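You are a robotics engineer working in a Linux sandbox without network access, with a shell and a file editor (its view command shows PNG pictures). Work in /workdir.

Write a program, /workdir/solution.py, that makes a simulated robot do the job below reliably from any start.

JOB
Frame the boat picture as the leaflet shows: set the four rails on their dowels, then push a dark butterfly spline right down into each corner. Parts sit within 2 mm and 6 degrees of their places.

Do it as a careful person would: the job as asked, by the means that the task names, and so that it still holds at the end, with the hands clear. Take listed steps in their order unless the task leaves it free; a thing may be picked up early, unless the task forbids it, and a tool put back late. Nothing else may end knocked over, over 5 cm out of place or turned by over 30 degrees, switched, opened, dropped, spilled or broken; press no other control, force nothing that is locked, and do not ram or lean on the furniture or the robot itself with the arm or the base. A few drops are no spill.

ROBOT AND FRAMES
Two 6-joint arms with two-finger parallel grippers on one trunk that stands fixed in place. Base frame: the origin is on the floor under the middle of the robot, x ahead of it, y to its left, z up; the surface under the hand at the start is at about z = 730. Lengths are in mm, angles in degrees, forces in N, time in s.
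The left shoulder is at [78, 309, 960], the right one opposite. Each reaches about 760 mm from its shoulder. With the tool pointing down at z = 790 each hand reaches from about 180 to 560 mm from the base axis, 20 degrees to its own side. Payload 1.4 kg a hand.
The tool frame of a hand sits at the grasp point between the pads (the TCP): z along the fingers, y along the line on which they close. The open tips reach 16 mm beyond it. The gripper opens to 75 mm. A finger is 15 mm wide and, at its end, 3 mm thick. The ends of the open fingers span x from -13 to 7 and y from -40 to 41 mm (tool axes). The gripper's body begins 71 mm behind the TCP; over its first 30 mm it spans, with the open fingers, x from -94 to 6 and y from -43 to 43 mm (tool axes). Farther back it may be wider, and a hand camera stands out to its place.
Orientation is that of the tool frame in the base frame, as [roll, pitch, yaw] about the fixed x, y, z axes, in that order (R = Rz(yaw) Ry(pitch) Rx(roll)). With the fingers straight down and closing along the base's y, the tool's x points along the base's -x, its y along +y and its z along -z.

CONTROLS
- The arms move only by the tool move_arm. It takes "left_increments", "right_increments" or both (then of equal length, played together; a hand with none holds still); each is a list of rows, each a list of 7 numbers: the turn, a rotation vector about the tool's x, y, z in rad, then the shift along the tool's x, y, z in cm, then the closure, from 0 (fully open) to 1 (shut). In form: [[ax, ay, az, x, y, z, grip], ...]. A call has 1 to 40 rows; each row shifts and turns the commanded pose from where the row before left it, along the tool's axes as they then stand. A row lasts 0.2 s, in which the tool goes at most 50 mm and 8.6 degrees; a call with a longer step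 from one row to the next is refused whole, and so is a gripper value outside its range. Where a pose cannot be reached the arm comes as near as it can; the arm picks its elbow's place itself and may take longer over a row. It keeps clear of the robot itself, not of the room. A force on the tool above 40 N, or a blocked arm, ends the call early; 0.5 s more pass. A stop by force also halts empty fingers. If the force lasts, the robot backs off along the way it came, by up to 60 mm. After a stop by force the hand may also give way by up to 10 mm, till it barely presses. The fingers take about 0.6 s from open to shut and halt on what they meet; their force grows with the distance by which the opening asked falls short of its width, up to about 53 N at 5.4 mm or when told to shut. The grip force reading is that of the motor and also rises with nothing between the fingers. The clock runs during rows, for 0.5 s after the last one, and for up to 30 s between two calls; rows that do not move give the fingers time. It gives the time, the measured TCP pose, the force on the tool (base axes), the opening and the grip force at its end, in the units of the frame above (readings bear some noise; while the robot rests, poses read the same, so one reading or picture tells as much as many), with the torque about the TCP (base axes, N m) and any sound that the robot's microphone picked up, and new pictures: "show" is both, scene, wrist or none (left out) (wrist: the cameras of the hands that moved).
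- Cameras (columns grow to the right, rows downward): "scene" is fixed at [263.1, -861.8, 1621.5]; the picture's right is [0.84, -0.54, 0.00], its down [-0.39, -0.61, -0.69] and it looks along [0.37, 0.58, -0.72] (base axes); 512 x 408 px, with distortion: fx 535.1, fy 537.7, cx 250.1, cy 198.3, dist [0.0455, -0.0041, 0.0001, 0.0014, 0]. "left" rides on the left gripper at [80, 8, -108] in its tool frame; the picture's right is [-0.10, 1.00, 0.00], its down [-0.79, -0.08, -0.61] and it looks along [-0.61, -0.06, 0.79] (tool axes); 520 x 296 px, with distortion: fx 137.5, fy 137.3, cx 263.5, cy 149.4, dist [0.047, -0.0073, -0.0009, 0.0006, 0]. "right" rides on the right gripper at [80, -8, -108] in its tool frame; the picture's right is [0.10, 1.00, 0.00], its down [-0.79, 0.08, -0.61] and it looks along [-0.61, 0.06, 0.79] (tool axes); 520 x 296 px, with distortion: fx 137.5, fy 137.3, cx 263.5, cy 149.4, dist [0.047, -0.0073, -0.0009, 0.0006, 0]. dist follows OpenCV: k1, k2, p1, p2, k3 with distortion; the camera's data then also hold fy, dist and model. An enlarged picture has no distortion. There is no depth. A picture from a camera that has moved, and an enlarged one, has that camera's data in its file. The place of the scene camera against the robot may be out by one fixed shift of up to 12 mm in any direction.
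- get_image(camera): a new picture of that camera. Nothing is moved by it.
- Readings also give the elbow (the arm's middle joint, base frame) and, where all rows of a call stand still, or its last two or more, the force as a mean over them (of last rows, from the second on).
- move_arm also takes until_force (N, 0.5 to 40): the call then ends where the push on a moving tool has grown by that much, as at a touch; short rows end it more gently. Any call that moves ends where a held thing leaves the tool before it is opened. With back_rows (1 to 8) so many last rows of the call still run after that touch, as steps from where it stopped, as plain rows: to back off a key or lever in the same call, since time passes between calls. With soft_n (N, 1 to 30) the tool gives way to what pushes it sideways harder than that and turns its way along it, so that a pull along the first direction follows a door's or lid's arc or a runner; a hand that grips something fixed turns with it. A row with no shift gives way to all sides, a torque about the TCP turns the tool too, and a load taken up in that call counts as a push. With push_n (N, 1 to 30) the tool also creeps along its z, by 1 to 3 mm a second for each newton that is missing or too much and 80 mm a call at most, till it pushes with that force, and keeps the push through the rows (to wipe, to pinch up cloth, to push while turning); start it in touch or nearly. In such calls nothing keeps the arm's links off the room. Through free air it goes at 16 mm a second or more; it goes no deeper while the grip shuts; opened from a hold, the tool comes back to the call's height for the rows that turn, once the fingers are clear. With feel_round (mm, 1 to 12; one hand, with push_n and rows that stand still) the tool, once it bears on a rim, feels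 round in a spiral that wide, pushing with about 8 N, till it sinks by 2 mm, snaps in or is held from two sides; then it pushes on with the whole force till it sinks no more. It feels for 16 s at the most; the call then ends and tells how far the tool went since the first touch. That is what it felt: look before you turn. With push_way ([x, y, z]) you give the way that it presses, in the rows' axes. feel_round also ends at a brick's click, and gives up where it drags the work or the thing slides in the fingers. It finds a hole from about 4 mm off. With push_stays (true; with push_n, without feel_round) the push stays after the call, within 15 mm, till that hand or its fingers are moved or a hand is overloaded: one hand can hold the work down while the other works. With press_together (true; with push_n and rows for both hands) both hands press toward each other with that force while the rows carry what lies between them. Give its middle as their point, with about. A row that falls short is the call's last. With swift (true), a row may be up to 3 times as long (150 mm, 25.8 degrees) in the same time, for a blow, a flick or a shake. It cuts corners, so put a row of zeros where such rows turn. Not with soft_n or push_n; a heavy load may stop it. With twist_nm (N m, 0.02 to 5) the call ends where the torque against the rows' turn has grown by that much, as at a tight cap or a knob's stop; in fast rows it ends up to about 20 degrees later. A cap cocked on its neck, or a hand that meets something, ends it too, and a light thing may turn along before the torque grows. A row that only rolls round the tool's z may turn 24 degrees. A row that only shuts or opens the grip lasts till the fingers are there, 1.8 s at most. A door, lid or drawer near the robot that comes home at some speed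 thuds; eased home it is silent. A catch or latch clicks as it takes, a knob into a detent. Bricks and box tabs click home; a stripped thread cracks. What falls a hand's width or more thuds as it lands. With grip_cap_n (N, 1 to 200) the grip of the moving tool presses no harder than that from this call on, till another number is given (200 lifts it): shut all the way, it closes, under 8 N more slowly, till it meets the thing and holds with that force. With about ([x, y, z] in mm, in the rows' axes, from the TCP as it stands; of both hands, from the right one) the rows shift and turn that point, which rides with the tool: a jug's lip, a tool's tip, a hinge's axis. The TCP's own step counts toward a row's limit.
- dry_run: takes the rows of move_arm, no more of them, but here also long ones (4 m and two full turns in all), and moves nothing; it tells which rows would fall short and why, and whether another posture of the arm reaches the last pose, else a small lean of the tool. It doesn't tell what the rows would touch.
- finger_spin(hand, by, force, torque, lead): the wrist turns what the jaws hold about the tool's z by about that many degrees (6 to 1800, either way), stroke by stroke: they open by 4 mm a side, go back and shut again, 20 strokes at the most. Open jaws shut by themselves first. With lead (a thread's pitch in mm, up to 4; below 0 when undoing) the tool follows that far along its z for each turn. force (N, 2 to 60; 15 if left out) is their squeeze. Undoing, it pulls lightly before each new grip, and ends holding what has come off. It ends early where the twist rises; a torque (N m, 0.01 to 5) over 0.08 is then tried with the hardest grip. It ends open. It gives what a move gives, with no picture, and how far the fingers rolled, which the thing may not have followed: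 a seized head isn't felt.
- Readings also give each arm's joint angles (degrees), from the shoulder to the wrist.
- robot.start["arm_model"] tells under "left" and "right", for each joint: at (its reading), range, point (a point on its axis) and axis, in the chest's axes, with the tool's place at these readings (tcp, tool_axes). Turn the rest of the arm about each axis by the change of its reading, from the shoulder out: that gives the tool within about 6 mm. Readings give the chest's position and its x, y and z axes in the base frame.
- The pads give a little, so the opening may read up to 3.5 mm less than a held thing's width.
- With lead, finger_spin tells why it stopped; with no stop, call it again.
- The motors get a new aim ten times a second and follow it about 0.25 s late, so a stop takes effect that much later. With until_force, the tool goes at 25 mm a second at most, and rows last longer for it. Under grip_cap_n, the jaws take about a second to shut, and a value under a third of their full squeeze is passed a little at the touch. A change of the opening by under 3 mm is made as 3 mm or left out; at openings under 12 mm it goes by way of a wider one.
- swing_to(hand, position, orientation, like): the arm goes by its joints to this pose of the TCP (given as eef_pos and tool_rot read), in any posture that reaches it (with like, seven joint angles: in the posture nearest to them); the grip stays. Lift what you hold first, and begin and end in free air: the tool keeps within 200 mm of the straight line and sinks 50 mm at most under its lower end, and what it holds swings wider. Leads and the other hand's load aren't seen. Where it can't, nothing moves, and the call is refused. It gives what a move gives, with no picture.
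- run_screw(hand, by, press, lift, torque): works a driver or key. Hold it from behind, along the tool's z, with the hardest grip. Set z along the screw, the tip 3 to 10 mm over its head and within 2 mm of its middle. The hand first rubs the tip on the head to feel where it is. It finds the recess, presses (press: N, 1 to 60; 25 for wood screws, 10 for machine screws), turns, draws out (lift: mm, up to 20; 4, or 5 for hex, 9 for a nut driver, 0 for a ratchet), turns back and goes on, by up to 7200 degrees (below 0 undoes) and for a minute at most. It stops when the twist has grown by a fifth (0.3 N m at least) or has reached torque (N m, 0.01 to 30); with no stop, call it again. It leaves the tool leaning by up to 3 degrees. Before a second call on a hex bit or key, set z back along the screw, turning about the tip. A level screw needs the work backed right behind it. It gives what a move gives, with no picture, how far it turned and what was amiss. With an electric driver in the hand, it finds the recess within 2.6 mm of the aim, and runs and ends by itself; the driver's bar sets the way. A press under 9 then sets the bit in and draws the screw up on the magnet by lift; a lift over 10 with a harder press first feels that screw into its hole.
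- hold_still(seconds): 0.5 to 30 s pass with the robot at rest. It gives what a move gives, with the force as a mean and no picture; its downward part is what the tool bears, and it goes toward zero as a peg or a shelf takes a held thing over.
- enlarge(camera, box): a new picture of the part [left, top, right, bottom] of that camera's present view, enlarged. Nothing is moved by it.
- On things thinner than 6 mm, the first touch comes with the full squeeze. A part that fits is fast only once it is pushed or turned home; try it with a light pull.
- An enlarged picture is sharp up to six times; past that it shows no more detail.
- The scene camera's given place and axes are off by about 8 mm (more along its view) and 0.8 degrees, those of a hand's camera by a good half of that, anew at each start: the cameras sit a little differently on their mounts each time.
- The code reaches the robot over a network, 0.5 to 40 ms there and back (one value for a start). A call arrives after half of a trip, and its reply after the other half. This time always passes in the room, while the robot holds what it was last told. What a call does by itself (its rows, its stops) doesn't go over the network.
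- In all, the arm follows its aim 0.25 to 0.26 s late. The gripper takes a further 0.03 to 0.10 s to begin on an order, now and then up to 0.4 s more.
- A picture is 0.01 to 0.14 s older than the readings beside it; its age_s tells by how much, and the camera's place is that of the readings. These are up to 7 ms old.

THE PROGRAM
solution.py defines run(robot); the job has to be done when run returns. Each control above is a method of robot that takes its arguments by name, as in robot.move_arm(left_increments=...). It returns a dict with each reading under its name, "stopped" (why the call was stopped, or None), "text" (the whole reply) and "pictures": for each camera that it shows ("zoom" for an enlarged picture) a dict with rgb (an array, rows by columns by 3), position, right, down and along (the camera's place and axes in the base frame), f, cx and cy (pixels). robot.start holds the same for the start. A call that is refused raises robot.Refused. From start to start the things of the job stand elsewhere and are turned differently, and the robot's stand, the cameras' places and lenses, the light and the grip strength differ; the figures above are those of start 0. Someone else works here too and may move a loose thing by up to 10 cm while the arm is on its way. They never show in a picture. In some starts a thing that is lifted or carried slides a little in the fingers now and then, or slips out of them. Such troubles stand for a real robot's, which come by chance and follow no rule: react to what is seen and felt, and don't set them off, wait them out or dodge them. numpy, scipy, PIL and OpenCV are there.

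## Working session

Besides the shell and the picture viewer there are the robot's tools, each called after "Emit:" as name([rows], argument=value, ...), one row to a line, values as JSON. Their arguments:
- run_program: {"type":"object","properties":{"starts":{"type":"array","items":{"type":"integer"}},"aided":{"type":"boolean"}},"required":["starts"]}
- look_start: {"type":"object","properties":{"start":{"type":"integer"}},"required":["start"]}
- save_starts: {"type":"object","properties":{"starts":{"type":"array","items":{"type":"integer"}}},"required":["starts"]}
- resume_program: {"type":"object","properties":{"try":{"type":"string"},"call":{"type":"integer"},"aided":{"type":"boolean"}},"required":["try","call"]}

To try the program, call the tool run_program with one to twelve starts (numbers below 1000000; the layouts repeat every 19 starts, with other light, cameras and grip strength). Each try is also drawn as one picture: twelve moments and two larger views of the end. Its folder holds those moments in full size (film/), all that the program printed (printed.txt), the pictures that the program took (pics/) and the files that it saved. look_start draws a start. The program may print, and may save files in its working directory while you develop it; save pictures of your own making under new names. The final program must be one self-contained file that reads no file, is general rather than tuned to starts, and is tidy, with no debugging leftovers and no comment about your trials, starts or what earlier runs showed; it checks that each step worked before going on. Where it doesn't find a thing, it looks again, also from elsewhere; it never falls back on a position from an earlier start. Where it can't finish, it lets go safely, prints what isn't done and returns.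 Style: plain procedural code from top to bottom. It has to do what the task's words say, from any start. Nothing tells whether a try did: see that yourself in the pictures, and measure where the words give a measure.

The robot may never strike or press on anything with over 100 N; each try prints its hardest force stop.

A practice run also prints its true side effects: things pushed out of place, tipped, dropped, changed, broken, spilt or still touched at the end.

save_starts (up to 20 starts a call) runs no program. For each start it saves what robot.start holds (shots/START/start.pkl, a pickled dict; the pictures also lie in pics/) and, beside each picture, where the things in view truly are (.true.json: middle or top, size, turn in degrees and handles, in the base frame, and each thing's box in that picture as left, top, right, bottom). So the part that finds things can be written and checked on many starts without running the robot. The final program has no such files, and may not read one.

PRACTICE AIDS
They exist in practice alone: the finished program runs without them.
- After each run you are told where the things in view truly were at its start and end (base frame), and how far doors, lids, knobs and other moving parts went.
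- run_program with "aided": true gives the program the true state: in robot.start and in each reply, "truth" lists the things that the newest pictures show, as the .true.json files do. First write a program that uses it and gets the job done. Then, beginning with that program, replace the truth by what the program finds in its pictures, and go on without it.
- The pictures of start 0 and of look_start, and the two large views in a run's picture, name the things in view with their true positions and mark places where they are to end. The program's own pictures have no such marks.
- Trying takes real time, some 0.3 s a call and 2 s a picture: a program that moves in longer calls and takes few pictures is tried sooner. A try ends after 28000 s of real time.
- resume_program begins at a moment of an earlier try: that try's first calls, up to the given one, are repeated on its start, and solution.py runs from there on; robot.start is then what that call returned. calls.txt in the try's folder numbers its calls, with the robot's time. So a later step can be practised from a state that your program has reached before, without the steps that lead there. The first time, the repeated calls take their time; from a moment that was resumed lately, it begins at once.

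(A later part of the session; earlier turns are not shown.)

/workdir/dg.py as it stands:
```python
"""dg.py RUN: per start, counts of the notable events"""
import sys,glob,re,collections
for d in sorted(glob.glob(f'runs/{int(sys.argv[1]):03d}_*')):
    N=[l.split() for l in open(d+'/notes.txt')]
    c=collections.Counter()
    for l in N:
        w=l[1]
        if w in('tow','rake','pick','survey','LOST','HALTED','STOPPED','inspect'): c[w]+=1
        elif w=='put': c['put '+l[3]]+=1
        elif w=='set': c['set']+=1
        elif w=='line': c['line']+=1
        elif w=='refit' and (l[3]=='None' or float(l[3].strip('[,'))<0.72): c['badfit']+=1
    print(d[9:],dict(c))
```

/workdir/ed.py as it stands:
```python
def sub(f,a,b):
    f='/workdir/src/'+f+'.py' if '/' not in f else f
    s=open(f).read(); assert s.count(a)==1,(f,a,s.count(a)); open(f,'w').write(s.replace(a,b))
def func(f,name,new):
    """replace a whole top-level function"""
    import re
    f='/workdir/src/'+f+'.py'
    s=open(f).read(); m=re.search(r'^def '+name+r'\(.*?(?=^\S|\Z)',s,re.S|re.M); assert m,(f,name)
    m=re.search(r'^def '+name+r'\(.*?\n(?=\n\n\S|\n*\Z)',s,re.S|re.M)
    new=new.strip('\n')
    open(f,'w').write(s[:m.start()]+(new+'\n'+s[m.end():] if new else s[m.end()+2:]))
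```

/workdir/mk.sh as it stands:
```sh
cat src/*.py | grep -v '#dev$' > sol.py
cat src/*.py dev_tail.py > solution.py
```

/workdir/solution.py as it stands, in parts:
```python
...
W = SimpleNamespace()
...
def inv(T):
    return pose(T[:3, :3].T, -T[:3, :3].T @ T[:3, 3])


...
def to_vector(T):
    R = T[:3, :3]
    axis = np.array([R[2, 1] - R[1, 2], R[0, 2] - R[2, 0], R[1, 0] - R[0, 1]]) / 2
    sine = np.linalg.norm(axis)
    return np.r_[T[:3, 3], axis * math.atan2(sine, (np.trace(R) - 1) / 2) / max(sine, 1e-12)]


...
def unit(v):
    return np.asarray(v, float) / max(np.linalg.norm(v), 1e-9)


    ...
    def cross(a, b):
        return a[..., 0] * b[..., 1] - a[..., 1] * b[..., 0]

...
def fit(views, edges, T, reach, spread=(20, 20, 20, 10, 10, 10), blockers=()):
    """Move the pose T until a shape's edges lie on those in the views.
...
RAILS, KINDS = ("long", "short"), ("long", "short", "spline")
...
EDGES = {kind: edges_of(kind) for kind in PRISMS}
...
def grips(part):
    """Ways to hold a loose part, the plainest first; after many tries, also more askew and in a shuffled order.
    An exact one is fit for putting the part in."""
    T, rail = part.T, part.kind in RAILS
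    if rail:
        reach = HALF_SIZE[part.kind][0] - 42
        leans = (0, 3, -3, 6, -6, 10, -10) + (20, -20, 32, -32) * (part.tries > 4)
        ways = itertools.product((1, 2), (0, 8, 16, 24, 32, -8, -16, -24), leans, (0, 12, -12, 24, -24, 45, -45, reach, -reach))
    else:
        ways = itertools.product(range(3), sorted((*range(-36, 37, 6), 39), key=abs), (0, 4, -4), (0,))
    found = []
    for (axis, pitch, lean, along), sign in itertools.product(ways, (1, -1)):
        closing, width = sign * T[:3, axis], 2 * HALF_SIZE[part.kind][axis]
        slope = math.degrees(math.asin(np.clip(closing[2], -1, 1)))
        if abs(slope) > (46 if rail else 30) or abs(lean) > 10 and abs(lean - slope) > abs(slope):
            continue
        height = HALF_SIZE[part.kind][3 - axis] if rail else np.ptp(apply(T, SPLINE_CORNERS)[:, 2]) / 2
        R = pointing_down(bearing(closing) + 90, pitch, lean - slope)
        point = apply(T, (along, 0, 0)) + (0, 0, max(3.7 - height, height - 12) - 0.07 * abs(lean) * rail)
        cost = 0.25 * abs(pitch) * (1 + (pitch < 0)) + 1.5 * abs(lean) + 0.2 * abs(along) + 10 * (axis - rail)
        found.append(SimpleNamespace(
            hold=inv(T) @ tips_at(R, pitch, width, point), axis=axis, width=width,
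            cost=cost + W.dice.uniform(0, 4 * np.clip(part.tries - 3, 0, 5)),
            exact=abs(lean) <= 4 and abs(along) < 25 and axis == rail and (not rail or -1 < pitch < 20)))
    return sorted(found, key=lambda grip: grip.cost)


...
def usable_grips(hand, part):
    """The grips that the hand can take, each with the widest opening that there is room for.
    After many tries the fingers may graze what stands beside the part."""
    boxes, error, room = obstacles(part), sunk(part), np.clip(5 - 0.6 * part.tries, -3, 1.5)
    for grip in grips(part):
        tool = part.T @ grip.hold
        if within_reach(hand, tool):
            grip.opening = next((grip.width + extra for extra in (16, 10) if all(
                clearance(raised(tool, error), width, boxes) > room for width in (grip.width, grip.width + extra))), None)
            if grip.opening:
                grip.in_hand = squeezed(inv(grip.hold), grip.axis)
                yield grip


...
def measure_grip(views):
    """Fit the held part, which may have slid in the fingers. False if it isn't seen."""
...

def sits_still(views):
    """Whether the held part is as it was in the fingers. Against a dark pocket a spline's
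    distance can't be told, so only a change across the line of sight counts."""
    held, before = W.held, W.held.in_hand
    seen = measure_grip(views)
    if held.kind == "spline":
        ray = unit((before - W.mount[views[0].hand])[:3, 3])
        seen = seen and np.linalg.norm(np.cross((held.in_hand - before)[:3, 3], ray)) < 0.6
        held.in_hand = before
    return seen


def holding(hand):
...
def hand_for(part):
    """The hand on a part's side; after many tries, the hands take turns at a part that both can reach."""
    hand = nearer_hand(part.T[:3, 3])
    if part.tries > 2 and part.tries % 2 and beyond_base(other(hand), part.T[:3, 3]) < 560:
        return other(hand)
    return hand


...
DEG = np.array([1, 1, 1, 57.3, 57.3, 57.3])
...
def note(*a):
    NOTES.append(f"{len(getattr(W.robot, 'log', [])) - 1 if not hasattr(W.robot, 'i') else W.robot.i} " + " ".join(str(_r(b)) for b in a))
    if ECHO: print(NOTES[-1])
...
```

```bash
cd /workdir; python - <<'E'
from ed import *
func('h_do','sits_still','''
def sits_still(views):
    """Whether the held part is as it was in the fingers. Against a dark pocket a spline's
    distance can't be told, so only a change across the line of sight counts."""
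    if W.held.kind in RAILS:
        return measure_grip(views)
    expected = views[0].tool @ W.held.in_hand
    result = fit(views, EDGES["spline"], expected, 1.5, (1, 1, 1, 2, 5, 5))
    aside = np.cross((result.T - expected)[:3, 3], unit((expected - views[0].T)[:3, 3]))
    note("    still", result.score, result.hits, np.linalg.norm(aside), to_vector(inv(expected) @ result.T) * DEG)  #dev
    return result.score > 0.62 and np.linalg.norm(aside) < 0.6
''')
sub('g_plan','after many tries, also more askew','if it proves hard to take, also more askew')
sub('g_plan','After many tries the fingers may graze what stands beside the part.','If the part proves hard to take, the fingers may graze what stands beside it.')
sub('h_do',"The hand on a part's side; after many tries, the hands take turns at a part that both can reach.","The hand on a part's side; the hands take turns at a stubborn part that both can reach.")
E
sed -i 's/\.tries/.attempts/g; s/tries=/attempts=/g' src/*.py; grep -n "tries\|tried" src/*.py; sh mk.sh; cp solution.py ver/023.py; python -c "import solution"
```

```text
src/f_find.py:32:    """The best fit of a rail whose holes lie on either side of a point. Rolled poses are tried if level ones fit poorly."""
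src/h_do.py:113:        places = [T for T in free_places(hand, held.kind) if all(apart(T, tried)[0] > 40 for tried in blocked)]
```

Emit:
run_program(starts=[27,59,22,54,76,77,83,86,88,89,91,94])

```text
start 27: the program ran to its end; ended at 1005 s after 835 calls; force stops 0; side effects: none; picture: runs/023_start27/film.png
truly, at the start (base frame, mm): boat picture middle [622.0, 4.0, 744.0], turned -38.0 degrees; long rail middle [615.0, 299.0, 746.0], turned -103.0 degrees; short rail middle [532.0, 329.0, 746.0], turned 89.0 degrees; butterfly spline middle [473.0, 353.0, 751.0], turned -93.0 degrees; butterfly spline middle [423.0, 255.0, 751.0], turned 4.0 degrees; long rail middle [602.0, -362.0, 746.0], turned 60.0 degrees; short rail middle [512.0, -288.0, 746.0], turned 90.0 degrees; butterfly spline middle [425.0, -251.0, 751.0], turned -146.0 degrees; butterfly spline middle [431.0, -351.0, 751.0], turned -111.0 degrees; left rail board middle [537.0, 317.0, 734.0], turned -103.0 degrees; right rail board middle [507.0, -298.0, 734.0], turned -93.0 degrees
truly, at the end (base frame, mm): boat picture middle [386.0, 31.0, 744.0], turned -86.0 degrees; long rail middle [463.0, 37.0, 751.0], turned 94.0 degrees; short rail middle [380.0, 127.0, 751.0], turned -176.0 degrees; butterfly spline middle [453.0, 130.0, 756.0], turned -41.0 degrees; butterfly spline middle [306.0, 118.0, 756.0], turned 49.0 degrees; long rail middle [310.0, 26.0, 751.0], turned -86.0 degrees; short rail middle [393.0, -64.0, 751.0], turned 5.0 degrees; butterfly spline middle [319.0, -67.0, 756.0], turned -41.0 degrees; butterfly spline middle [467.0, -55.0, 756.0], turned -131.0 degrees; right rail board middle [507.0, -298.0, 734.0], turned -93.0 degrees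; left rail board middle [537.0, 317.0, 734.0], turned -103.0 degrees
The picture is framed.
calls 836 cpu 45 t 1004.7

start 59: the program ran to its end; ended at 943 s after 810 calls; force stops 0; side effects: none; picture: runs/023_start59/film.png
truly, at the start (base frame, mm): boat picture middle [714.0, 91.0, 744.0], turned -84.0 degrees; long rail middle [694.0, 408.0, 745.0], turned 75.0 degrees; short rail middle [569.0, 378.0, 746.0], turned -95.0 degrees; butterfly spline middle [499.0, 419.0, 751.0], turned -88.0 degrees; butterfly spline middle [482.0, 302.0, 751.0], turned -62.0 degrees; long rail middle [646.0, -264.0, 746.0], turned -64.0 degrees; short rail middle [548.0, -194.0, 746.0], turned -88.0 degrees; butterfly spline middle [463.0, -168.0, 751.0], turned -51.0 degrees; butterfly spline middle [465.0, -217.0, 751.0], turned -75.0 degrees; right rail board middle [560.0, -217.0, 734.0], turned -93.0 degrees; left rail board middle [566.0, 389.0, 734.0], turned -98.0 degrees
truly, at the end (base frame, mm): boat picture middle [383.0, 35.0, 744.0], turned -121.0 degrees; long rail middle [317.0, 75.0, 751.0], turned -120.0 degrees; short rail middle [433.0, 118.0, 751.0], turned 149.0 degrees; butterfly spline middle [368.0, 154.0, 756.0], turned -166.0 degrees; butterfly spline middle [495.0, 78.0, 756.0], turned -75.0 degrees; long rail middle [450.0, -4.0, 751.0], turned 59.0 degrees; short rail middle [335.0, -47.0, 751.0], turned -31.0 degrees; butterfly spline middle [272.0, -7.0, 756.0], turned -76.0 degrees; butterfly spline middle [400.0, -82.0, 756.0], turned 14.0 degrees; left rail board middle [566.0, 389.0, 734.0], turned -98.0 degrees; right rail board middle [559.0, -220.0, 734.0], turned -92.0 degrees
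The picture is framed.
calls 811 cpu 48 t 942.8

start 22: the program ran to its end; ended at 966 s after 781 calls; force stops 0; side effects: none; picture: runs/023_start22/film.png
truly, at the start (base frame, mm): boat picture middle [535.0, 149.0, 744.0], turned -101.0 degrees; long rail middle [659.0, 471.0, 744.0], turned -131.0 degrees; short rail middle [512.0, 447.0, 746.0], turned 77.0 degrees; butterfly spline middle [454.0, 484.0, 751.0], turned -85.0 degrees; butterfly spline middle [414.0, 396.0, 751.0], turned -91.0 degrees; long rail middle [618.0, -203.0, 746.0], turned 75.0 degrees; short rail middle [548.0, -174.0, 746.0], turned 78.0 degrees; butterfly spline middle [409.0, -4.0, 742.0], turned -44.0 degrees; butterfly spline middle [468.0, -183.0, 751.0], turned -20.0 degrees; right rail board middle [541.0, -182.0, 734.0], turned -105.0 degrees; left rail board middle [522.0, 457.0, 734.0], turned -95.0 degrees
truly, at the end (base frame, mm): boat picture middle [396.0, 62.0, 744.0], turned -131.0 degrees; long rail middle [337.0, 112.0, 751.0], turned -131.0 degrees; short rail middle [459.0, 135.0, 751.0], turned 139.0 degrees; butterfly spline middle [401.0, 181.0, 756.0], turned -176.0 degrees; butterfly spline middle [513.0, 84.0, 756.0], turned -86.0 degrees; long rail middle [454.0, 11.0, 751.0], turned 49.0 degrees; short rail middle [334.0, -12.0, 751.0], turned -41.0 degrees; butterfly spline middle [392.0, -58.0, 756.0], turned 4.0 degrees; butterfly spline middle [279.0, 39.0, 756.0], turned -85.0 degrees; left rail board middle [522.0, 457.0, 734.0], turned -95.0 degrees; right rail board middle [541.0, -182.0, 734.0], turned -105.0 degrees
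The picture is framed.
calls 782 cpu 52 t 965.9

start 54: the program ran to its end; ended at 1006 s after 814 calls; force stops 0; side effects: none; picture: runs/023_start54/film.png
truly, at the start (base frame, mm): boat picture middle [625.0, 35.0, 744.0], turned -16.0 degrees; long rail middle [648.0, 341.0, 746.0], turned 76.0 degrees; short rail middle [587.0, 305.0, 746.0], turned -96.0 degrees; butterfly spline middle [451.0, 399.0, 741.0], turned -88.0 degrees; butterfly spline middle [483.0, 241.0, 751.0], turned 77.0 degrees; long rail middle [678.0, -290.0, 746.0], turned 90.0 degrees; short rail middle [554.0, -227.0, 746.0], turned -19.0 degrees; butterfly spline middle [372.0, -156.0, 742.0], turned 86.0 degrees; butterfly spline middle [528.0, -310.0, 751.0], turned -5.0 degrees; left rail board middle [583.0, 315.0, 734.0], turned -99.0 degrees
truly, at the end (base frame, mm): boat picture middle [379.0, -11.0, 744.0], turned -7.0 degrees; long rail middle [389.0, 66.0, 751.0], turned 173.0 degrees; short rail middle [283.0, 1.0, 751.0], turned -98.0 degrees; butterfly spline middle [297.0, 75.0, 756.0], turned -143.0 degrees; butterfly spline middle [481.0, 51.0, 756.0], turned -53.0 degrees; long rail middle [369.0, -87.0, 751.0], turned -7.0 degrees; short rail middle [475.0, -23.0, 751.0], turned 83.0 degrees; butterfly spline middle [462.0, -95.0, 756.0], turned 38.0 degrees; butterfly spline middle [277.0, -73.0, 756.0], turned -52.0 degrees; left rail board middle [583.0, 315.0, 734.0], turned -99.0 degrees; right rail board middle [598.0, -290.0, 734.0], turned -90.0 degrees
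The picture is framed.
calls 815 cpu 51 t 1005.6

start 76: the program ran to its end; ended at 863 s after 740 calls; force stops 0; side effects: none; picture: runs/023_start76/film.png
truly, at the start (base frame, mm): boat picture middle [614.0, -62.0, 744.0], turned -165.0 degrees; long rail middle [628.0, 230.0, 746.0], turned -90.0 degrees; short rail middle [553.0, 220.0, 746.0], turned -87.0 degrees; butterfly spline middle [478.0, 250.0, 751.0], turned -80.0 degrees; butterfly spline middle [366.0, 134.0, 742.0], turned 4.0 degrees; long rail middle [614.0, -413.0, 746.0], turned 98.0 degrees; short rail middle [541.0, -347.0, 746.0], turned 82.0 degrees; butterfly spline middle [455.0, -240.0, 751.0], turned 49.0 degrees; butterfly spline middle [458.0, -346.0, 751.0], turned -131.0 degrees; left rail board middle [548.0, 230.0, 734.0], turned -90.0 degrees; right rail board middle [534.0, -356.0, 734.0], turned -101.0 degrees
truly, at the end (base frame, mm): boat picture middle [377.0, -18.0, 744.0], turned 174.0 degrees; long rail middle [385.0, 58.0, 751.0], turned 174.0 degrees; short rail middle [282.0, -9.0, 751.0], turned -96.0 degrees; butterfly spline middle [292.0, 65.0, 756.0], turned -140.0 degrees; butterfly spline middle [478.0, 45.0, 756.0], turned 129.0 degrees; long rail middle [369.0, -95.0, 751.0], turned -6.0 degrees; short rail middle [473.0, -28.0, 751.0], turned 84.0 degrees; butterfly spline middle [277.0, -83.0, 756.0], turned 129.0 degrees; butterfly spline middle [462.0, -102.0, 756.0], turned -141.0 degrees; right rail board middle [534.0, -356.0, 734.0], turned -101.0 degrees; left rail board middle [548.0, 230.0, 734.0], turned -90.0 degrees
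The picture is framed.
calls 741 cpu 40 t 862.8

start 77: the program ran to its end; ended at 1173 s after 955 calls; force stops 0; side effects: none; picture: runs/023_start77/film.png
truly, at the start (base frame, mm): boat picture middle [552.0, 42.0, 744.0], turned 86.0 degrees; long rail middle [665.0, 442.0, 744.0], turned -59.0 degrees; short rail middle [538.0, 368.0, 746.0], turned -86.0 degrees; butterfly spline middle [463.0, 397.0, 751.0], turned -79.0 degrees; butterfly spline middle [415.0, 333.0, 751.0], turned 113.0 degrees; long rail middle [661.0, -296.0, 744.0], turned 103.0 degrees; short rail middle [518.0, -257.0, 746.0], turned -92.0 degrees; butterfly spline middle [440.0, -154.0, 751.0], turned 65.0 degrees; butterfly spline middle [447.0, -318.0, 751.0], turned -171.0 degrees; left rail board middle [533.0, 378.0, 734.0], turned -89.0 degrees; right rail board middle [530.0, -264.0, 734.0], turned -89.0 degrees
truly, at the end (base frame, mm): boat picture middle [391.0, 31.0, 744.0], turned 95.0 degrees; long rail middle [468.0, 39.0, 751.0], turned 96.0 degrees; short rail middle [382.0, 127.0, 751.0], turned -175.0 degrees; butterfly spline middle [456.0, 130.0, 756.0], turned -40.0 degrees; butterfly spline middle [309.0, 117.0, 756.0], turned 51.0 degrees; long rail middle [314.0, 24.0, 751.0], turned -85.0 degrees; short rail middle [400.0, -64.0, 751.0], turned 6.0 degrees; butterfly spline middle [474.0, -54.0, 756.0], turned 50.0 degrees; butterfly spline middle [326.0, -69.0, 756.0], turned -39.0 degrees; left rail board middle [534.0, 378.0, 734.0], turned -89.0 degrees; right rail board middle [530.0, -264.0, 734.0], turned -89.0 degrees
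The picture is framed.
calls 956 cpu 53 t 1172.5

start 83: the program ran to its end; ended at 857 s after 701 calls; force stops 0; side effects: none; picture: runs/023_start83/film.png
truly, at the start (base frame, mm): boat picture middle [501.0, 116.0, 744.0], turned -165.0 degrees; long rail middle [604.0, 444.0, 746.0], turned 82.0 degrees; short rail middle [534.0, 393.0, 746.0], turned -77.0 degrees; butterfly spline middle [455.0, 410.0, 751.0], turned -70.0 degrees; butterfly spline middle [455.0, 315.0, 751.0], turned -141.0 degrees; long rail middle [628.0, -190.0, 746.0], turned 90.0 degrees; short rail middle [558.0, -202.0, 746.0], turned -82.0 degrees; butterfly spline middle [409.0, -91.0, 736.0], turned -93.0 degrees; butterfly spline middle [479.0, -185.0, 751.0], turned 179.0 degrees; left rail board middle [528.0, 402.0, 734.0], turned -80.0 degrees; right rail board middle [548.0, -190.0, 734.0], turned -90.0 degrees
truly, at the end (base frame, mm): boat picture middle [374.0, 38.0, 744.0], turned -175.0 degrees; long rail middle [367.0, 115.0, 751.0], turned -175.0 degrees; short rail middle [470.0, 46.0, 751.0], turned 95.0 degrees; butterfly spline middle [460.0, 120.0, 756.0], turned -40.0 degrees; butterfly spline middle [275.0, 104.0, 756.0], turned -130.0 degrees; long rail middle [381.0, -39.0, 751.0], turned 5.0 degrees; short rail middle [278.0, 30.0, 751.0], turned -85.0 degrees; butterfly spline middle [474.0, -28.0, 756.0], turned -131.0 degrees; butterfly spline middle [287.0, -43.0, 756.0], turned -39.0 degrees; left rail board middle [528.0, 402.0, 734.0], turned -80.0 degrees; right rail board middle [548.0, -190.0, 734.0], turned -90.0 degrees
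The picture is framed.
calls 702 cpu 45 t 857.4

start 86: the program ran to its end; ended at 1029 s after 903 calls; force stops 0; side effects: none; picture: runs/023_start86/film.png
truly, at the start (base frame, mm): boat picture middle [533.0, 29.0, 744.0], turned 154.0 degrees; long rail middle [669.0, 407.0, 746.0], turned 51.0 degrees; short rail middle [554.0, 322.0, 746.0], turned -86.0 degrees; butterfly spline middle [460.0, 413.0, 751.0], turned 161.0 degrees; butterfly spline middle [472.0, 286.0, 751.0], turned -36.0 degrees; long rail middle [655.0, -287.0, 746.0], turned -70.0 degrees; short rail middle [547.0, -247.0, 746.0], turned 93.0 degrees; butterfly spline middle [412.0, -140.0, 741.0], turned 84.0 degrees; butterfly spline middle [472.0, -277.0, 751.0], turned -5.0 degrees; right rail board middle [542.0, -257.0, 734.0], turned -90.0 degrees; left rail board middle [548.0, 332.0, 734.0], turned -89.0 degrees
truly, at the end (base frame, mm): boat picture middle [377.0, 30.0, 744.0], turned -169.0 degrees; long rail middle [362.0, 106.0, 751.0], turned -169.0 degrees; short rail middle [471.0, 49.0, 751.0], turned 101.0 degrees; butterfly spline middle [454.0, 121.0, 756.0], turned 146.0 degrees; butterfly spline middle [271.0, 85.0, 756.0], turned -124.0 degrees; long rail middle [392.0, -45.0, 751.0], turned 11.0 degrees; short rail middle [283.0, 12.0, 751.0], turned -79.0 degrees; butterfly spline middle [483.0, -24.0, 756.0], turned -124.0 degrees; butterfly spline middle [299.0, -60.0, 756.0], turned -34.0 degrees; left rail board middle [548.0, 332.0, 734.0], turned -89.0 degrees; right rail board middle [542.0, -257.0, 734.0], turned -90.0 degrees
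The picture is framed.
calls 904 cpu 50 t 1028.7

start 88: the program ran to its end; ended at 1068 s after 871 calls; force stops 0; side effects: none; picture: runs/023_start88/film.png
truly, at the start (base frame, mm): boat picture middle [612.0, -2.0, 744.0], turned -161.0 degrees; long rail middle [656.0, 335.0, 746.0], turned -90.0 degrees; short rail middle [581.0, 325.0, 746.0], turned -87.0 degrees; butterfly spline middle [511.0, 411.0, 751.0], turned -176.0 degrees; butterfly spline middle [467.0, 297.0, 751.0], turned 81.0 degrees; long rail middle [656.0, -278.0, 746.0], turned 89.0 degrees; short rail middle [575.0, -237.0, 746.0], turned 101.0 degrees; butterfly spline middle [382.0, -104.0, 742.0], turned 34.0 degrees; butterfly spline middle [410.0, -297.0, 742.0], turned -13.0 degrees; left rail board middle [576.0, 335.0, 734.0], turned -90.0 degrees
truly, at the end (base frame, mm): boat picture middle [375.0, -4.0, 744.0], turned 171.0 degrees; long rail middle [387.0, 72.0, 751.0], turned 171.0 degrees; short rail middle [281.0, 11.0, 751.0], turned -99.0 degrees; butterfly spline middle [295.0, 83.0, 756.0], turned -144.0 degrees; butterfly spline middle [479.0, 55.0, 756.0], turned 127.0 degrees; long rail middle [364.0, -80.0, 751.0], turned -9.0 degrees; short rail middle [470.0, -19.0, 751.0], turned 81.0 degrees; butterfly spline middle [456.0, -91.0, 756.0], turned 36.0 degrees; butterfly spline middle [272.0, -63.0, 756.0], turned -54.0 degrees; left rail board middle [576.0, 335.0, 734.0], turned -90.0 degrees; right rail board middle [575.0, -277.0, 734.0], turned -90.0 degrees
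The picture is framed.
calls 872 cpu 61 t 1067.5

start 89: the program ran to its end; ended at 804 s after 686 calls; force stops 0; side effects: none; picture: runs/023_start89/film.png
truly, at the start (base frame, mm): boat picture middle [563.0, 27.0, 744.0], turned 10.0 degrees; long rail middle [663.0, 367.0, 745.0], turned -23.0 degrees; short rail middle [538.0, 322.0, 746.0], turned -76.0 degrees; butterfly spline middle [428.0, 327.0, 751.0], turned -164.0 degrees; butterfly spline middle [455.0, 194.0, 751.0], turned -49.0 degrees; long rail middle [617.0, -268.0, 746.0], turned 77.0 degrees; short rail middle [546.0, -241.0, 746.0], turned 80.0 degrees; butterfly spline middle [460.0, -133.0, 751.0], turned 9.0 degrees; butterfly spline middle [466.0, -254.0, 751.0], turned -18.0 degrees; left rail board middle [532.0, 331.0, 734.0], turned -79.0 degrees; right rail board middle [539.0, -250.0, 734.0], turned -103.0 degrees
truly, at the end (base frame, mm): boat picture middle [377.0, 29.0, 744.0], turned 8.0 degrees; long rail middle [367.0, 105.0, 751.0], turned -172.0 degrees; short rail middle [472.0, 41.0, 751.0], turned 98.0 degrees; butterfly spline middle [275.0, 89.0, 756.0], turned -127.0 degrees; butterfly spline middle [459.0, 114.0, 756.0], turned -38.0 degrees; long rail middle [388.0, -48.0, 751.0], turned 7.0 degrees; short rail middle [282.0, 16.0, 751.0], turned -82.0 degrees; butterfly spline middle [295.0, -57.0, 756.0], turned 143.0 degrees; butterfly spline middle [480.0, -33.0, 756.0], turned 52.0 degrees; left rail board middle [532.0, 331.0, 734.0], turned -79.0 degrees; right rail board middle [538.0, -250.0, 734.0], turned -103.0 degrees
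The picture is framed.
calls 687 cpu 39 t 803.9

start 91: the program ran to its end; ended at 964 s after 814 calls; force stops 0; side effects: none; picture: runs/023_start91/film.png
truly, at the start (base frame, mm): boat picture middle [634.0, -48.0, 744.0], turned 35.0 degrees; long rail middle [641.0, 323.0, 746.0], turned -69.0 degrees; short rail middle [575.0, 287.0, 746.0], turned -66.0 degrees; butterfly spline middle [467.0, 367.0, 751.0], turned -121.0 degrees; butterfly spline middle [477.0, 227.0, 751.0], turned 51.0 degrees; long rail middle [642.0, -378.0, 746.0], turned 81.0 degrees; short rail middle [570.0, -356.0, 746.0], turned 84.0 degrees; butterfly spline middle [417.0, -200.0, 742.0], turned 175.0 degrees; butterfly spline middle [345.0, -322.0, 742.0], turned -104.0 degrees; left rail board middle [566.0, 294.0, 734.0], turned -69.0 degrees; right rail board middle [563.0, -365.0, 734.0], turned -99.0 degrees
truly, at the end (base frame, mm): boat picture middle [383.0, 35.0, 744.0], turned 100.0 degrees; long rail middle [459.0, 48.0, 751.0], turned 100.0 degrees; short rail middle [367.0, 130.0, 751.0], turned -171.0 degrees; butterfly spline middle [441.0, 139.0, 756.0], turned -35.0 degrees; butterfly spline middle [295.0, 115.0, 756.0], turned 55.0 degrees; long rail middle [307.0, 22.0, 751.0], turned -80.0 degrees; short rail middle [399.0, -60.0, 751.0], turned 10.0 degrees; butterfly spline middle [326.0, -70.0, 756.0], turned 145.0 degrees; butterfly spline middle [472.0, -44.0, 756.0], turned -125.0 degrees; right rail board middle [563.0, -365.0, 734.0], turned -99.0 degrees; left rail board middle [567.0, 297.0, 734.0], turned -70.0 degrees
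The picture is framed.
calls 815 cpu 48 t 964.4

start 94: the program ran to its end; ended at 961 s after 812 calls; force stops 0; side effects: none; picture: runs/023_start94/film.png
truly, at the start (base frame, mm): boat picture middle [693.0, -18.0, 744.0], turned -88.0 degrees; long rail middle [677.0, 291.0, 746.0], turned -87.0 degrees; short rail middle [567.0, 291.0, 746.0], turned -100.0 degrees; butterfly spline middle [434.0, 299.0, 742.0], turned -65.0 degrees; butterfly spline middle [485.0, 142.0, 742.0], turned 34.0 degrees; long rail middle [654.0, -383.0, 746.0], turned -118.0 degrees; short rail middle [592.0, -309.0, 746.0], turned 80.0 degrees; butterfly spline middle [498.0, -226.0, 751.0], turned -119.0 degrees; butterfly spline middle [512.0, -322.0, 751.0], turned -18.0 degrees; right rail board middle [585.0, -318.0, 734.0], turned -103.0 degrees; left rail board middle [597.0, 286.0, 734.0], turned -87.0 degrees
truly, at the end (base frame, mm): boat picture middle [384.0, -8.0, 744.0], turned -84.0 degrees; long rail middle [461.0, 0.0, 751.0], turned 96.0 degrees; short rail middle [374.0, 88.0, 751.0], turned -174.0 degrees; butterfly spline middle [301.0, 77.0, 756.0], turned -128.0 degrees; butterfly spline middle [448.0, 92.0, 756.0], turned 141.0 degrees; long rail middle [308.0, -16.0, 751.0], turned -84.0 degrees; short rail middle [395.0, -103.0, 751.0], turned 6.0 degrees; butterfly spline middle [321.0, -108.0, 756.0], turned -39.0 degrees; butterfly spline middle [468.0, -92.0, 756.0], turned -129.0 degrees; right rail board middle [584.0, -318.0, 734.0], turned -102.0 degrees; left rail board middle [597.0, 286.0, 734.0], turned -87.0 degrees
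The picture is framed.
calls 813 cpu 48 t 961.3
```

```bash
cd /workdir; python dg.py 023 2>&1 | cut -c1-220; grep -h "LOST\|STOPPED\|HALTED" runs/023_*/notes.txt runs/022_*/notes.txt | cut -c1-200; grep -l "LOST" runs/02[23]_*/notes.txt; grep -h " still " runs/023_*/notes.txt | awk '{print $3, $5}' | python -c "
import sys,numpy as np
A=np.loadtxt(sys.stdin);print(len(A),np.percentile(A[:,0],[0,1,5,50]),np.percentile(A[:,1],[50,95,99,100]))"
```

```text
start22 {'survey': 1, 'tow': 4, 'pick': 13, 'set': 4, 'put long': 2, 'line': 61, 'inspect': 20, 'badfit': 3, 'put short': 3, 'put spline': 5}
start27 {'survey': 1, 'tow': 8, 'pick': 10, 'set': 2, 'put long': 3, 'line': 61, 'inspect': 21, 'put short': 3, 'put spline': 4}
start54 {'badfit': 2, 'survey': 1, 'tow': 5, 'rake': 4, 'pick': 11, 'set': 3, 'put long': 2, 'line': 50, 'inspect': 21, 'put short': 2, 'put spline': 4}
start59 {'survey': 1, 'tow': 5, 'rake': 1, 'pick': 10, 'set': 2, 'put long': 3, 'line': 67, 'inspect': 20, 'put short': 3, 'put spline': 4}
start76 {'survey': 1, 'tow': 3, 'rake': 1, 'pick': 10, 'set': 2, 'put long': 2, 'line': 61, 'inspect': 20, 'put short': 3, 'put spline': 6}
start77 {'survey': 2, 'tow': 4, 'pick': 16, 'set': 7, 'rake': 2, 'put long': 2, 'line': 53, 'inspect': 21, 'put short': 2, 'badfit': 2, 'put spline': 4, 'HALTED': 1}
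start83 {'survey': 1, 'tow': 2, 'pick': 10, 'put long': 2, 'line': 52, 'inspect': 21, 'rake': 2, 'set': 2, 'put short': 2, 'put spline': 4}
start86 {'survey': 1, 'tow': 2, 'pick': 15, 'set': 4, 'put long': 3, 'STOPPED': 1, 'HALTED': 1, 'LOST': 1, 'line': 102, 'inspect': 20, 'put short': 2, 'put spline': 7}
start88 {'survey': 1, 'tow': 4, 'pick': 12, 'set': 3, 'rake': 6, 'badfit': 3, 'put long': 2, 'line': 73, 'inspect': 21, 'put short': 4, 'put spline': 4}
start89 {'survey': 1, 'tow': 2, 'pick': 10, 'set': 2, 'put long': 2, 'line': 66, 'inspect': 20, 'put short': 2, 'put spline': 4}
start91 {'survey': 1, 'tow': 3, 'pick': 12, 'set': 3, 'put long': 3, 'STOPPED': 1, 'HALTED': 1, 'LOST': 1, 'line': 69, 'inspect': 20, 'rake': 2, 'badfit': 1, 'put short': 2, 'put spline': 4}
start94 {'survey': 1, 'tow': 5, 'rake': 5, 'pick': 10, 'set': 2, 'put long': 3, 'line': 56, 'inspect': 20, 'put short': 2, 'put spline': 4}
750 HALTED ["left hand out of reach, approached as far as the arm can: row 1 (row 1: the arm can't take that pose from this posture; short by 0.0 mm and 3.0 degrees)"]
197 STOPPED stopped in row 1 (left hand): the held thing left the tool; the commanded pose is now the measured one
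197 HALTED []
199 LOST [361.0, 424.7, 800.8]
234 STOPPED stopped in row 8 (left hand): the held thing left the tool; the commanded pose is now the measured one
234 HALTED []
236 LOST [436.4, 261.3, 812.1]
168 STOPPED stopped in row 6 (left hand): the held thing left the tool; the commanded pose is now the measured one
168 HALTED []
170 LOST [599.6, 432.2, 797.7]
494 STOPPED stopped in row 11 (right hand): the held thing left the tool; the commanded pose is now the measured one
494 HALTED []
496 LOST [420.7, -92.6, 807.8]
runs/022_start25/notes.txt
runs/022_start33/notes.txt
runs/023_start86/notes.txt
runs/023_start91/notes.txt
341 [0.65  0.734 0.79  0.89 ] [0.05  0.14  0.376 0.56 ]
```

```bash
cd /workdir; grep " tow \| shut\| slide" runs/023_start27/notes.txt | head -60 | cut -c1-200; for s in 88 94 54; do echo == $s; grep " rake\|refit long\| pick" runs/023_start$s/notes.txt | head -34 | cut -c1-200; done
```

```text
94 tow right 30 7.26 267.14 [-317.9, 33.8, 0.0] [-52.0, 77.0, 4.2] 0 [380.59, -14.3, 77.23, -11.66]
105   shut 5.4 6 [-0.4, 0.0, -1.6] [9.2, 3.6, 0.2]
105       slide [-89.5, 9.5, 0.0] 2.62 [9.2, 3.6, 0.2] 5.4
106       slide [-69.5, 9.0, -0.0] 2.37 [7.5, 2.3, -0.8] 5.4
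107       slide [-47.2, 7.4, 0.1] 2.68 [8.3, 1.6, 0.0] 5.4
108       slide [-25.0, 4.5, -0.0] 2.45 [8.4, 1.1, -1.4] 5.1
109       slide [-4.1, 0.5, 0.3] 2.66 [7.9, 2.3, 0.1] 5.4
110       slide [1.0, -0.8, 0.2] 2.52 [8.1, 3.1, -1.5] 5.4
117 tow right 12 0.64 190.0 [-227.3, 11.8, 0.0] [-52.0, 77.0, 4.2] 0 [379.52, -23.67, 78.99, -11.71]
129   shut 5.4 6 [-0.4, -1.5, -1.5] [6.6, 3.3, -0.2]
129       slide [-125.8, 6.6, 0.0] 2.46 [6.6, 3.3, -0.2] 5.4
130       slide [-111.5, 4.0, 0.1] 3.13 [9.3, 2.7, 0.5] 5.4
131       slide [-89.5, 3.1, 0.4] 3.04 [8.5, 3.5, -0.2] 5.4
132       slide [-66.6, 2.5, 0.2] 2.9 [7.2, 3.5, 0.5] 5.4
133       slide [-45.1, 1.7, 0.6] 2.95 [7.7, 2.2, 0.1] 5.4
134       slide [-22.7, 0.6, 0.3] 2.93 [7.1, 3.3, -0.6] 5.4
135       slide [2.2, 1.0, 0.3] 2.57 [5.4, 3.1, 0.3] 5.8
142 tow left 0 -15.85 108.42 [-97.4, 49.6, 0.0] [52.0, 77.0, 4.2] 0 [374.1, 36.92, 93.59, -19.43]
150 tow left 6 7.67 153.93 [-199.0, 51.6, 0.0] [52.0, 77.0, 4.2] 0 [367.79, 60.31, 101.45, -0.46]
160   shut 5.4 6 [2.1, -1.9, 1.5] [-6.8, 4.1, -0.3]
160       slide [-133.6, 34.6, 0.0] 4.73 [-6.8, 4.1, -0.3] 5.4
161       slide [-119.8, 31.0, 1.0] 4.23 [8.8, -4.3, 0.0] 5.4
162       slide [-101.4, 27.6, 1.2] 4.43 [8.5, -5.0, 0.5] 5.1
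163       slide [-77.7, 20.5, 1.0] 4.29 [7.6, -3.8, -1.4] 5.1
164       slide [-53.4, 13.2, 0.5] 4.27 [7.2, -3.4, -2.4] 5.1
165       slide [-31.2, 7.0, 0.1] 4.26 [6.3, -3.0, -2.6] 5.1
166       slide [-9.8, 1.7, 0.2] 4.19 [6.0, -3.2, -3.1] 5.1
167       slide [-0.4, 0.5, -0.0] 4.13 [5.4, -2.6, -3.3] 5.4
174 tow right 0 -8.05 51.49 [-84.0, -58.5, 0.0] [-96.0, 33.0, 4.2] 0 [374.45, -28.74, 83.0, -14.67]
185   shut 5.4 6 [-0.1, -0.9, 0.0] [-2.6, -1.3, 2.1]
185       slide [-84.0, -58.5, 0.0] 2.06 [-2.6, -1.3, 2.1] 5.4
186       slide [-81.1, -56.1, 0.6] 4.09 [5.6, 5.1, 7.6] 5.4
187       slide [-69.5, -47.9, 0.9] 5.79 [7.1, 5.4, 6.6] 5.4
188       slide [-48.5, -34.1, 0.8] 5.14 [5.9, 5.5, 5.3] 5.4
189       slide [-30.5, -20.7, 0.7] 4.98 [6.3, 5.9, 6.2] 5.4
190       slide [-10.4, -6.8, 0.5] 4.52 [5.6, 5.1, 3.6] 5.4
191       slide [-5.7, -3.5, 0.4] 5.93 [6.5, 6.3, 4.3] 5.4
199 tow left 0 -15.82 36.85 [-1.0, 67.2, 0.0] [96.0, -33.0, 4.2] 0 [375.43, 34.03, 93.8, -18.97]
210   shut 5.1 6 [0.6, -0.1, -0.6] [-7.2, 3.7, 1.0]
210       slide [-1.0, 67.2, 0.0] 4.37 [-7.2, 3.7, 1.0] 5.1
211       slide [-0.9, 56.2, -0.0] 2.88 [3.2, -7.5, 4.2] 5.4
212       slide [-1.3, 35.5, 0.2] 2.74 [4.7, -8.4, 4.1] 5.4
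213       slide [-0.8, 14.5, 0.3] 2.58 [3.9, -8.9, 5.2] 5.4
214       slide [-0.4, -1.0, 0.1] 2.72 [3.8, -7.8, 3.3] 5.4
221 tow left 0 -14.24 41.19 [6.9, -16.6, 0.0] [-96.0, 33.0, 4.2] 0 [370.7, 25.37, 92.55, -16.98]
230   shut 5.4 6 [-0.7, 0.7, -1.7] [5.2, -6.0, 0.1]
230       slide [6.9, -16.6, 0.0] 4.45 [5.2, -6.0, 0.1] 5.4
231       slide [-1.1, -1.7, 0.3] 4.49 [-4.7, 8.8, -0.1] 5.4
238 tow left 0 -15.39 39.37 [0.6, 15.3, 0.0] [52.0, -77.0, 4.2] 0 [377.5, 37.89, 94.68, -18.57]
247   shut 5.4 6 [-0.1, -0.3, -0.3] [1.2, -1.5, 0.8]
247       slide [0.6, 15.3, 0.0] 4.55 [1.2, -1.5, 0.8] 5.4
248       slide [0.3, 11.3, 0.4] 3.02 [4.8, -9.7, 3.4] 5.4
249       slide [-0.8, -0.9, -0.0] 3.18 [6.6, -8.4, 2.0] 5.4
285   shut 27.2 28.0 [-0.3, -0.9, -1.9] [-3.4, 0.4, 0.0]
310   shut 27.2 28.0 [0.0, -0.3, -0.6] [7.8, -1.2, 2.6]
340   shut 26.9 28.0 [0.2, 0.4, 0.2] [2.6, 0.0, 4.7]
383   shut 27.2 28.0 [0.7, 0.9, -0.7] [-0.9, -0.4, 1.0]
478   shut 26.9 28.0 [0.5, -1.0, 0.1] [5.0, 0.1, 1.6]
528   shut 26.9 28.0 [0.8, 0.2, 0.9] [-6.4, -0.6, 4.2]
596   shut 20.7 22.0 [0.2, -1.2, 0.3] [-5.3, -0.8, 0.5]
== 88
92 pick right spline [383.6, -104.3, 743.4] 0.0 38.0 [-0.0, 2.5, -16.0, -0.0, 0.0, 90.0]
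202   refit long [1.0, 303, [664.7, 333.3, 746.1], [1.4, 0.4, 0.8, 1.3, -1.1, 0.9]]
202 rake [664.7, 333.3, 746.1] 30.0 24.55 [-1.0, -0.0, -0.0] 1
205 pick left short [589.2, 322.1, 746.0] 9.0 44.0 [-2.4, -1.3, -14.0, -0.4, 9.4, 179.8]
212   refit long [1.0, 323, [665.2, 330.8, 747.4], [-2.4, -0.4, 1.3, -0.4, 0.1, -0.2]]
212 rake [665.2, 330.8, 747.4] 30.0 24.84 [-1.0, -0.0, -0.0] 1
223   refit long [0.99, 333, [664.4, 330.8, 745.8], [-0.1, 0.8, -1.6, -0.1, -0.1, 0.0]]
223 rake [664.4, 330.8, 745.8] 30.0 24.06 [-1.0, -0.0, -0.0] 1
226 pick left short [594.0, 376.1, 746.1] 9.0 44.0 [2.6, -1.3, -13.9, -6.0, -0.3, -0.0]
254   refit long [1.0, 328, [664.4, 333.8, 746.1], [3.0, -0.0, 0.3, -0.3, 0.0, 0.4]]
254 rake [664.4, 333.8, 746.1] 30.0 80.26 [-1.0, -0.0, -0.0] 0
258   refit long [0.98, 322, [666.2, 336.5, 746.6], [2.7, -1.8, 0.5, -0.4, -0.1, 0.0]]
278   refit long [1.0, 249, [585.6, 332.2, 745.6], [2.7, 0.2, 0.3, -0.4, 1.2, 0.0]]
278 pick left long [585.6, 332.2, 745.6] 8.5 44.0 [-4.6, -0.6, -14.0, 24.5, 4.7, 177.9]
282   refit long [0.89, 306, [587.0, 334.6, 746.3], [2.4, -1.4, 0.7, 0.2, -0.2, 0.1]]
320   refit long [0.98, 302, [658.8, -281.8, 745.8], [1.9, 0.2, -0.7, -0.4, -0.1, 0.0]]
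320 rake [658.8, -281.8, 745.8] 24.0 21.99 [-1.0, -0.0, -0.0] 1
323 pick right short [577.6, -241.6, 745.2] 0.0 44.0 [2.5, -0.0, -12.7, -0.0, -0.1, -0.0]
351   refit long [0.99, 348, [658.5, -280.0, 745.9], [-1.8, -0.3, 0.1, -0.2, -0.0, 0.2]]
351 rake [658.5, -280.0, 745.9] 24.0 73.74 [-1.0, -0.0, -0.0] 0
355   refit long [0.99, 304, [659.1, -278.4, 746.0], [-1.6, 0.6, 0.1, 0.9, 0.2, 0.1]]
372   refit long [0.99, 281, [586.2, -281.2, 745.0], [-2.5, 0.1, 0.1, 0.1, -0.1, 0.4]]
372 pick right long [586.2, -281.2, 745.0] 4.0 44.0 [4.6, -0.0, -13.3, -0.0, -16.0, -0.0]
376   refit long [1.0, 299, [586.4, -279.0, 745.6], [-2.2, 0.2, 0.6, -0.2, -0.0, 0.0]]
439 pick left short [361.1, 426.3, 738.3] 0.0 44.0 [2.6, -0.0, -12.7, -0.0, -0.5, 0.0]
509 pick right short [279.1, -374.8, 738.1] 2.0 44.0 [3.5, -0.0, -13.2, -0.0, -7.6, 0.0]
601 pick left spline [518.4, 410.4, 752.3] 0.0 38.0 [-0.0, -2.5, -16.0, -0.0, -0.0, -90.0]
660 pick left spline [472.2, 295.8, 750.7] 0.0 38.0 [0.0, -2.5, -16.0, -0.0, -0.0, -90.0]
729 pick right spline [410.2, -300.5, 734.3] 0.0 38.0 [0.0, -2.5, -16.0, -0.0, -0.0, -90.0]
775 pick right spline [362.2, -423.3, 743.7] 0.0 38.0 [0.0, -2.5, -16.0, 0.0, 0.0, -90.0]
== 94
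214   refit long [0.86, 326, [679.1, 293.1, 747.3], [0.2, -2.9, 3.5, -0.3, 0.7, -0.4]]
214 rake [679.1, 293.1, 747.3] 33.0 42.11 [-1.0, -0.0, -0.0] 0
218   refit long [1.0, 301, [677.2, 292.8, 746.0], [-0.2, 1.9, -1.3, -0.5, 0.4, 0.1]]
235   refit long [0.99, 259, [634.3, 292.4, 745.3], [-1.4, 0.3, -0.5, -0.0, -0.4, 0.0]]
235 rake [634.3, 292.4, 745.3] 21.0 21.38 [-1.0, -0.0, -0.0] 1
238 pick left short [566.1, 290.0, 745.5] 0.0 44.0 [-2.4, 0.0, -12.7, 0.0, 0.0, -0.0]
267   refit long [1.0, 318, [633.9, 293.1, 745.8], [0.7, 0.4, 0.5, -0.2, 0.2, 0.1]]
267 rake [633.9, 293.1, 745.8] 21.0 48.94 [-1.0, -0.0, -0.0] 0
271   refit long [1.0, 243, [634.5, 289.6, 746.4], [-3.4, -0.4, 0.6, -1.2, 0.7, -0.5]]
286   refit long [1.0, 263, [583.6, 291.0, 744.9], [-0.2, 0.2, -0.1, 0.4, 0.8, -0.3]]
286 pick left long [583.6, 291.0, 744.9] 6.5 44.0 [-3.5, -0.6, -13.8, 12.0, 4.7, 179.3]
290   refit long [0.95, 334, [583.6, 292.3, 745.5], [1.3, 0.0, 0.5, -0.8, -0.1, 0.1]]
411   refit long [0.98, 364, [655.4, -384.2, 745.1], [-2.4, -3.6, 2.5, 0.2, 0.3, -0.2]]
411 rake [655.4, -384.2, 745.1] 26.67 24.34 [-1.0, 0.3, -0.0] 1
414 pick right short [590.9, -311.5, 744.3] 4.5 44.0 [-2.5, 0.6, -13.4, 0.2, 4.7, -179.9]
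441   refit long [0.98, 347, [655.8, -381.6, 744.7], [2.5, 0.8, -0.4, -0.2, -0.1, 0.2]]
441 rake [655.8, -381.6, 744.7] 26.67 76.37 [-1.0, 0.3, -0.0] 0
445   refit long [0.96, 256, [655.6, -382.4, 745.0], [-0.9, -0.2, 0.4, -0.5, -0.1, -0.2]]
466   refit long [0.97, 373, [583.4, -360.5, 744.1], [-0.3, 2.3, 0.6, 9.4, 0.9, 0.0]]
466 pick right long [583.4, -360.5, 744.1] 4.0 44.0 [-4.7, 0.0, -13.3, 0.0, 0.0, 0.0]
470   refit long [0.99, 282, [585.2, -357.7, 744.5], [3.4, -0.1, 0.5, -0.7, -0.2, 0.1]]
504 pick left short [318.5, 425.4, 738.3] 0.0 44.0 [-2.6, 0.0, -12.7, -0.0, 0.0, -0.0]
545 pick right short [380.1, -374.7, 736.9] 0.0 44.0 [2.6, -0.0, -12.7, -0.0, -0.3, 0.0]
588 pick left spline [433.6, 301.1, 741.8] 0.0 38.0 [0.0, -2.5, -16.0, -0.0, -0.0, -90.0]
636 pick left spline [483.7, 142.3, 741.8] 0.0 38.0 [0.0, 2.5, -16.0, 0.0, -0.0, 90.0]
688 pick right spline [494.2, -228.3, 749.6] 0.0 38.0 [0.0, -2.5, -16.0, -0.0, -0.0, -90.0]
735 pick right spline [508.8, -324.2, 749.9] 0.0 38.0 [0.0, -2.5, -16.0, -0.0, -0.0, -90.0]
== 54
228   refit long [0.98, 326, [650.4, 337.9, 745.5], [0.1, 2.6, 1.0, 0.5, -0.3, 0.1]]
228 rake [650.4, 337.9, 745.5] 24.0 22.46 [-1.0, 0.1, -0.0] 1
231 pick left short [588.2, 303.2, 745.8] 4.5 44.0 [2.6, -0.6, -13.3, -3.0, -0.4, -0.0]
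259   refit long [0.99, 353, [650.1, 337.1, 745.6], [0.9, -0.2, 0.2, -0.4, 0.0, -0.1]]
259 rake [650.1, 337.1, 745.6] 24.0 66.02 [-1.0, 0.1, -0.0] 0
263   refit long [0.94, 249, [650.6, 337.8, 745.3], [-0.9, 0.3, -0.3, 2.4, -0.5, 0.1]]
279   refit long [0.99, 266, [587.3, 344.8, 745.3], [0.6, -0.9, 2.6, -8.0, -0.6, -0.2]]
279 pick left long [587.3, 344.8, 745.3] 4.5 44.0 [-2.6, 0.6, -13.3, 0.6, -4.7, 179.9]
283   refit long [0.97, 267, [586.8, 342.2, 745.4], [2.7, 0.3, 0.2, 0.0, -0.4, -0.3]]
327   refit long [0.97, 392, [674.3, -298.0, 747.0], [2.8, -0.0, 0.5, 0.0, -0.2, -0.1]]
327 rake [674.3, -298.0, 747.0] 27.0 21.13 [-1.0, 0.0, -0.0] 1
330 pick right short [550.3, -230.7, 746.0] 2.0 44.0 [3.6, 0.0, -13.2, -0.0, -8.0, 0.0]
359   refit long [0.97, 365, [674.2, -295.0, 747.0], [-3.0, -0.2, 0.1, 0.3, 0.0, 0.3]]
359 rake [674.2, -295.0, 747.0] 27.0 89.02 [-1.0, -0.0, -0.0] 0
363   refit long [0.98, 323, [677.2, -299.6, 746.4], [4.6, 3.0, -0.6, 0.3, -0.2, -0.4]]
383   refit long [0.99, 257, [599.3, -297.7, 745.7], [1.0, -0.2, 6.4, -10.5, -1.2, -0.1]]
383 pick right long [599.3, -297.7, 745.7] 6.5 44.0 [3.6, 0.6, -13.8, 3.0, -8.2, -0.2]
387   refit long [0.86, 256, [600.9, -294.6, 746.4], [-3.2, 1.5, 0.7, -0.1, 0.0, 0.4]]
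441 pick left short [278.6, 375.9, 737.9] 0.0 44.0 [2.6, -0.0, -12.7, -0.0, -0.5, -0.0]
482 pick right short [381.1, -374.8, 738.1] 2.0 44.0 [3.5, 0.0, -13.2, -0.0, -7.6, 0.0]
519 pick left spline [371.4, 404.6, 743.0] 19.75 29.0 [14.3, -0.0, -7.4, 0.0, 0.0, -0.0]
544 pick left spline [380.9, 372.6, 743.6] 0.0 38.0 [-0.0, -2.5, -16.0, -0.0, -0.0, -90.0]
598 pick left spline [482.3, 238.5, 750.9] 0.0 38.0 [0.0, -2.5, -16.0, -0.0, -0.0, -90.0]
661 pick right spline [368.3, -159.8, 741.7] 0.0 38.0 [-0.0, 2.5, -16.0, -0.0, 0.0, 90.0]
708 pick right spline [522.1, -315.1, 751.6] 0.0 38.0 [0.0, -2.5, -16.0, -0.0, -0.0, -90.0]
```

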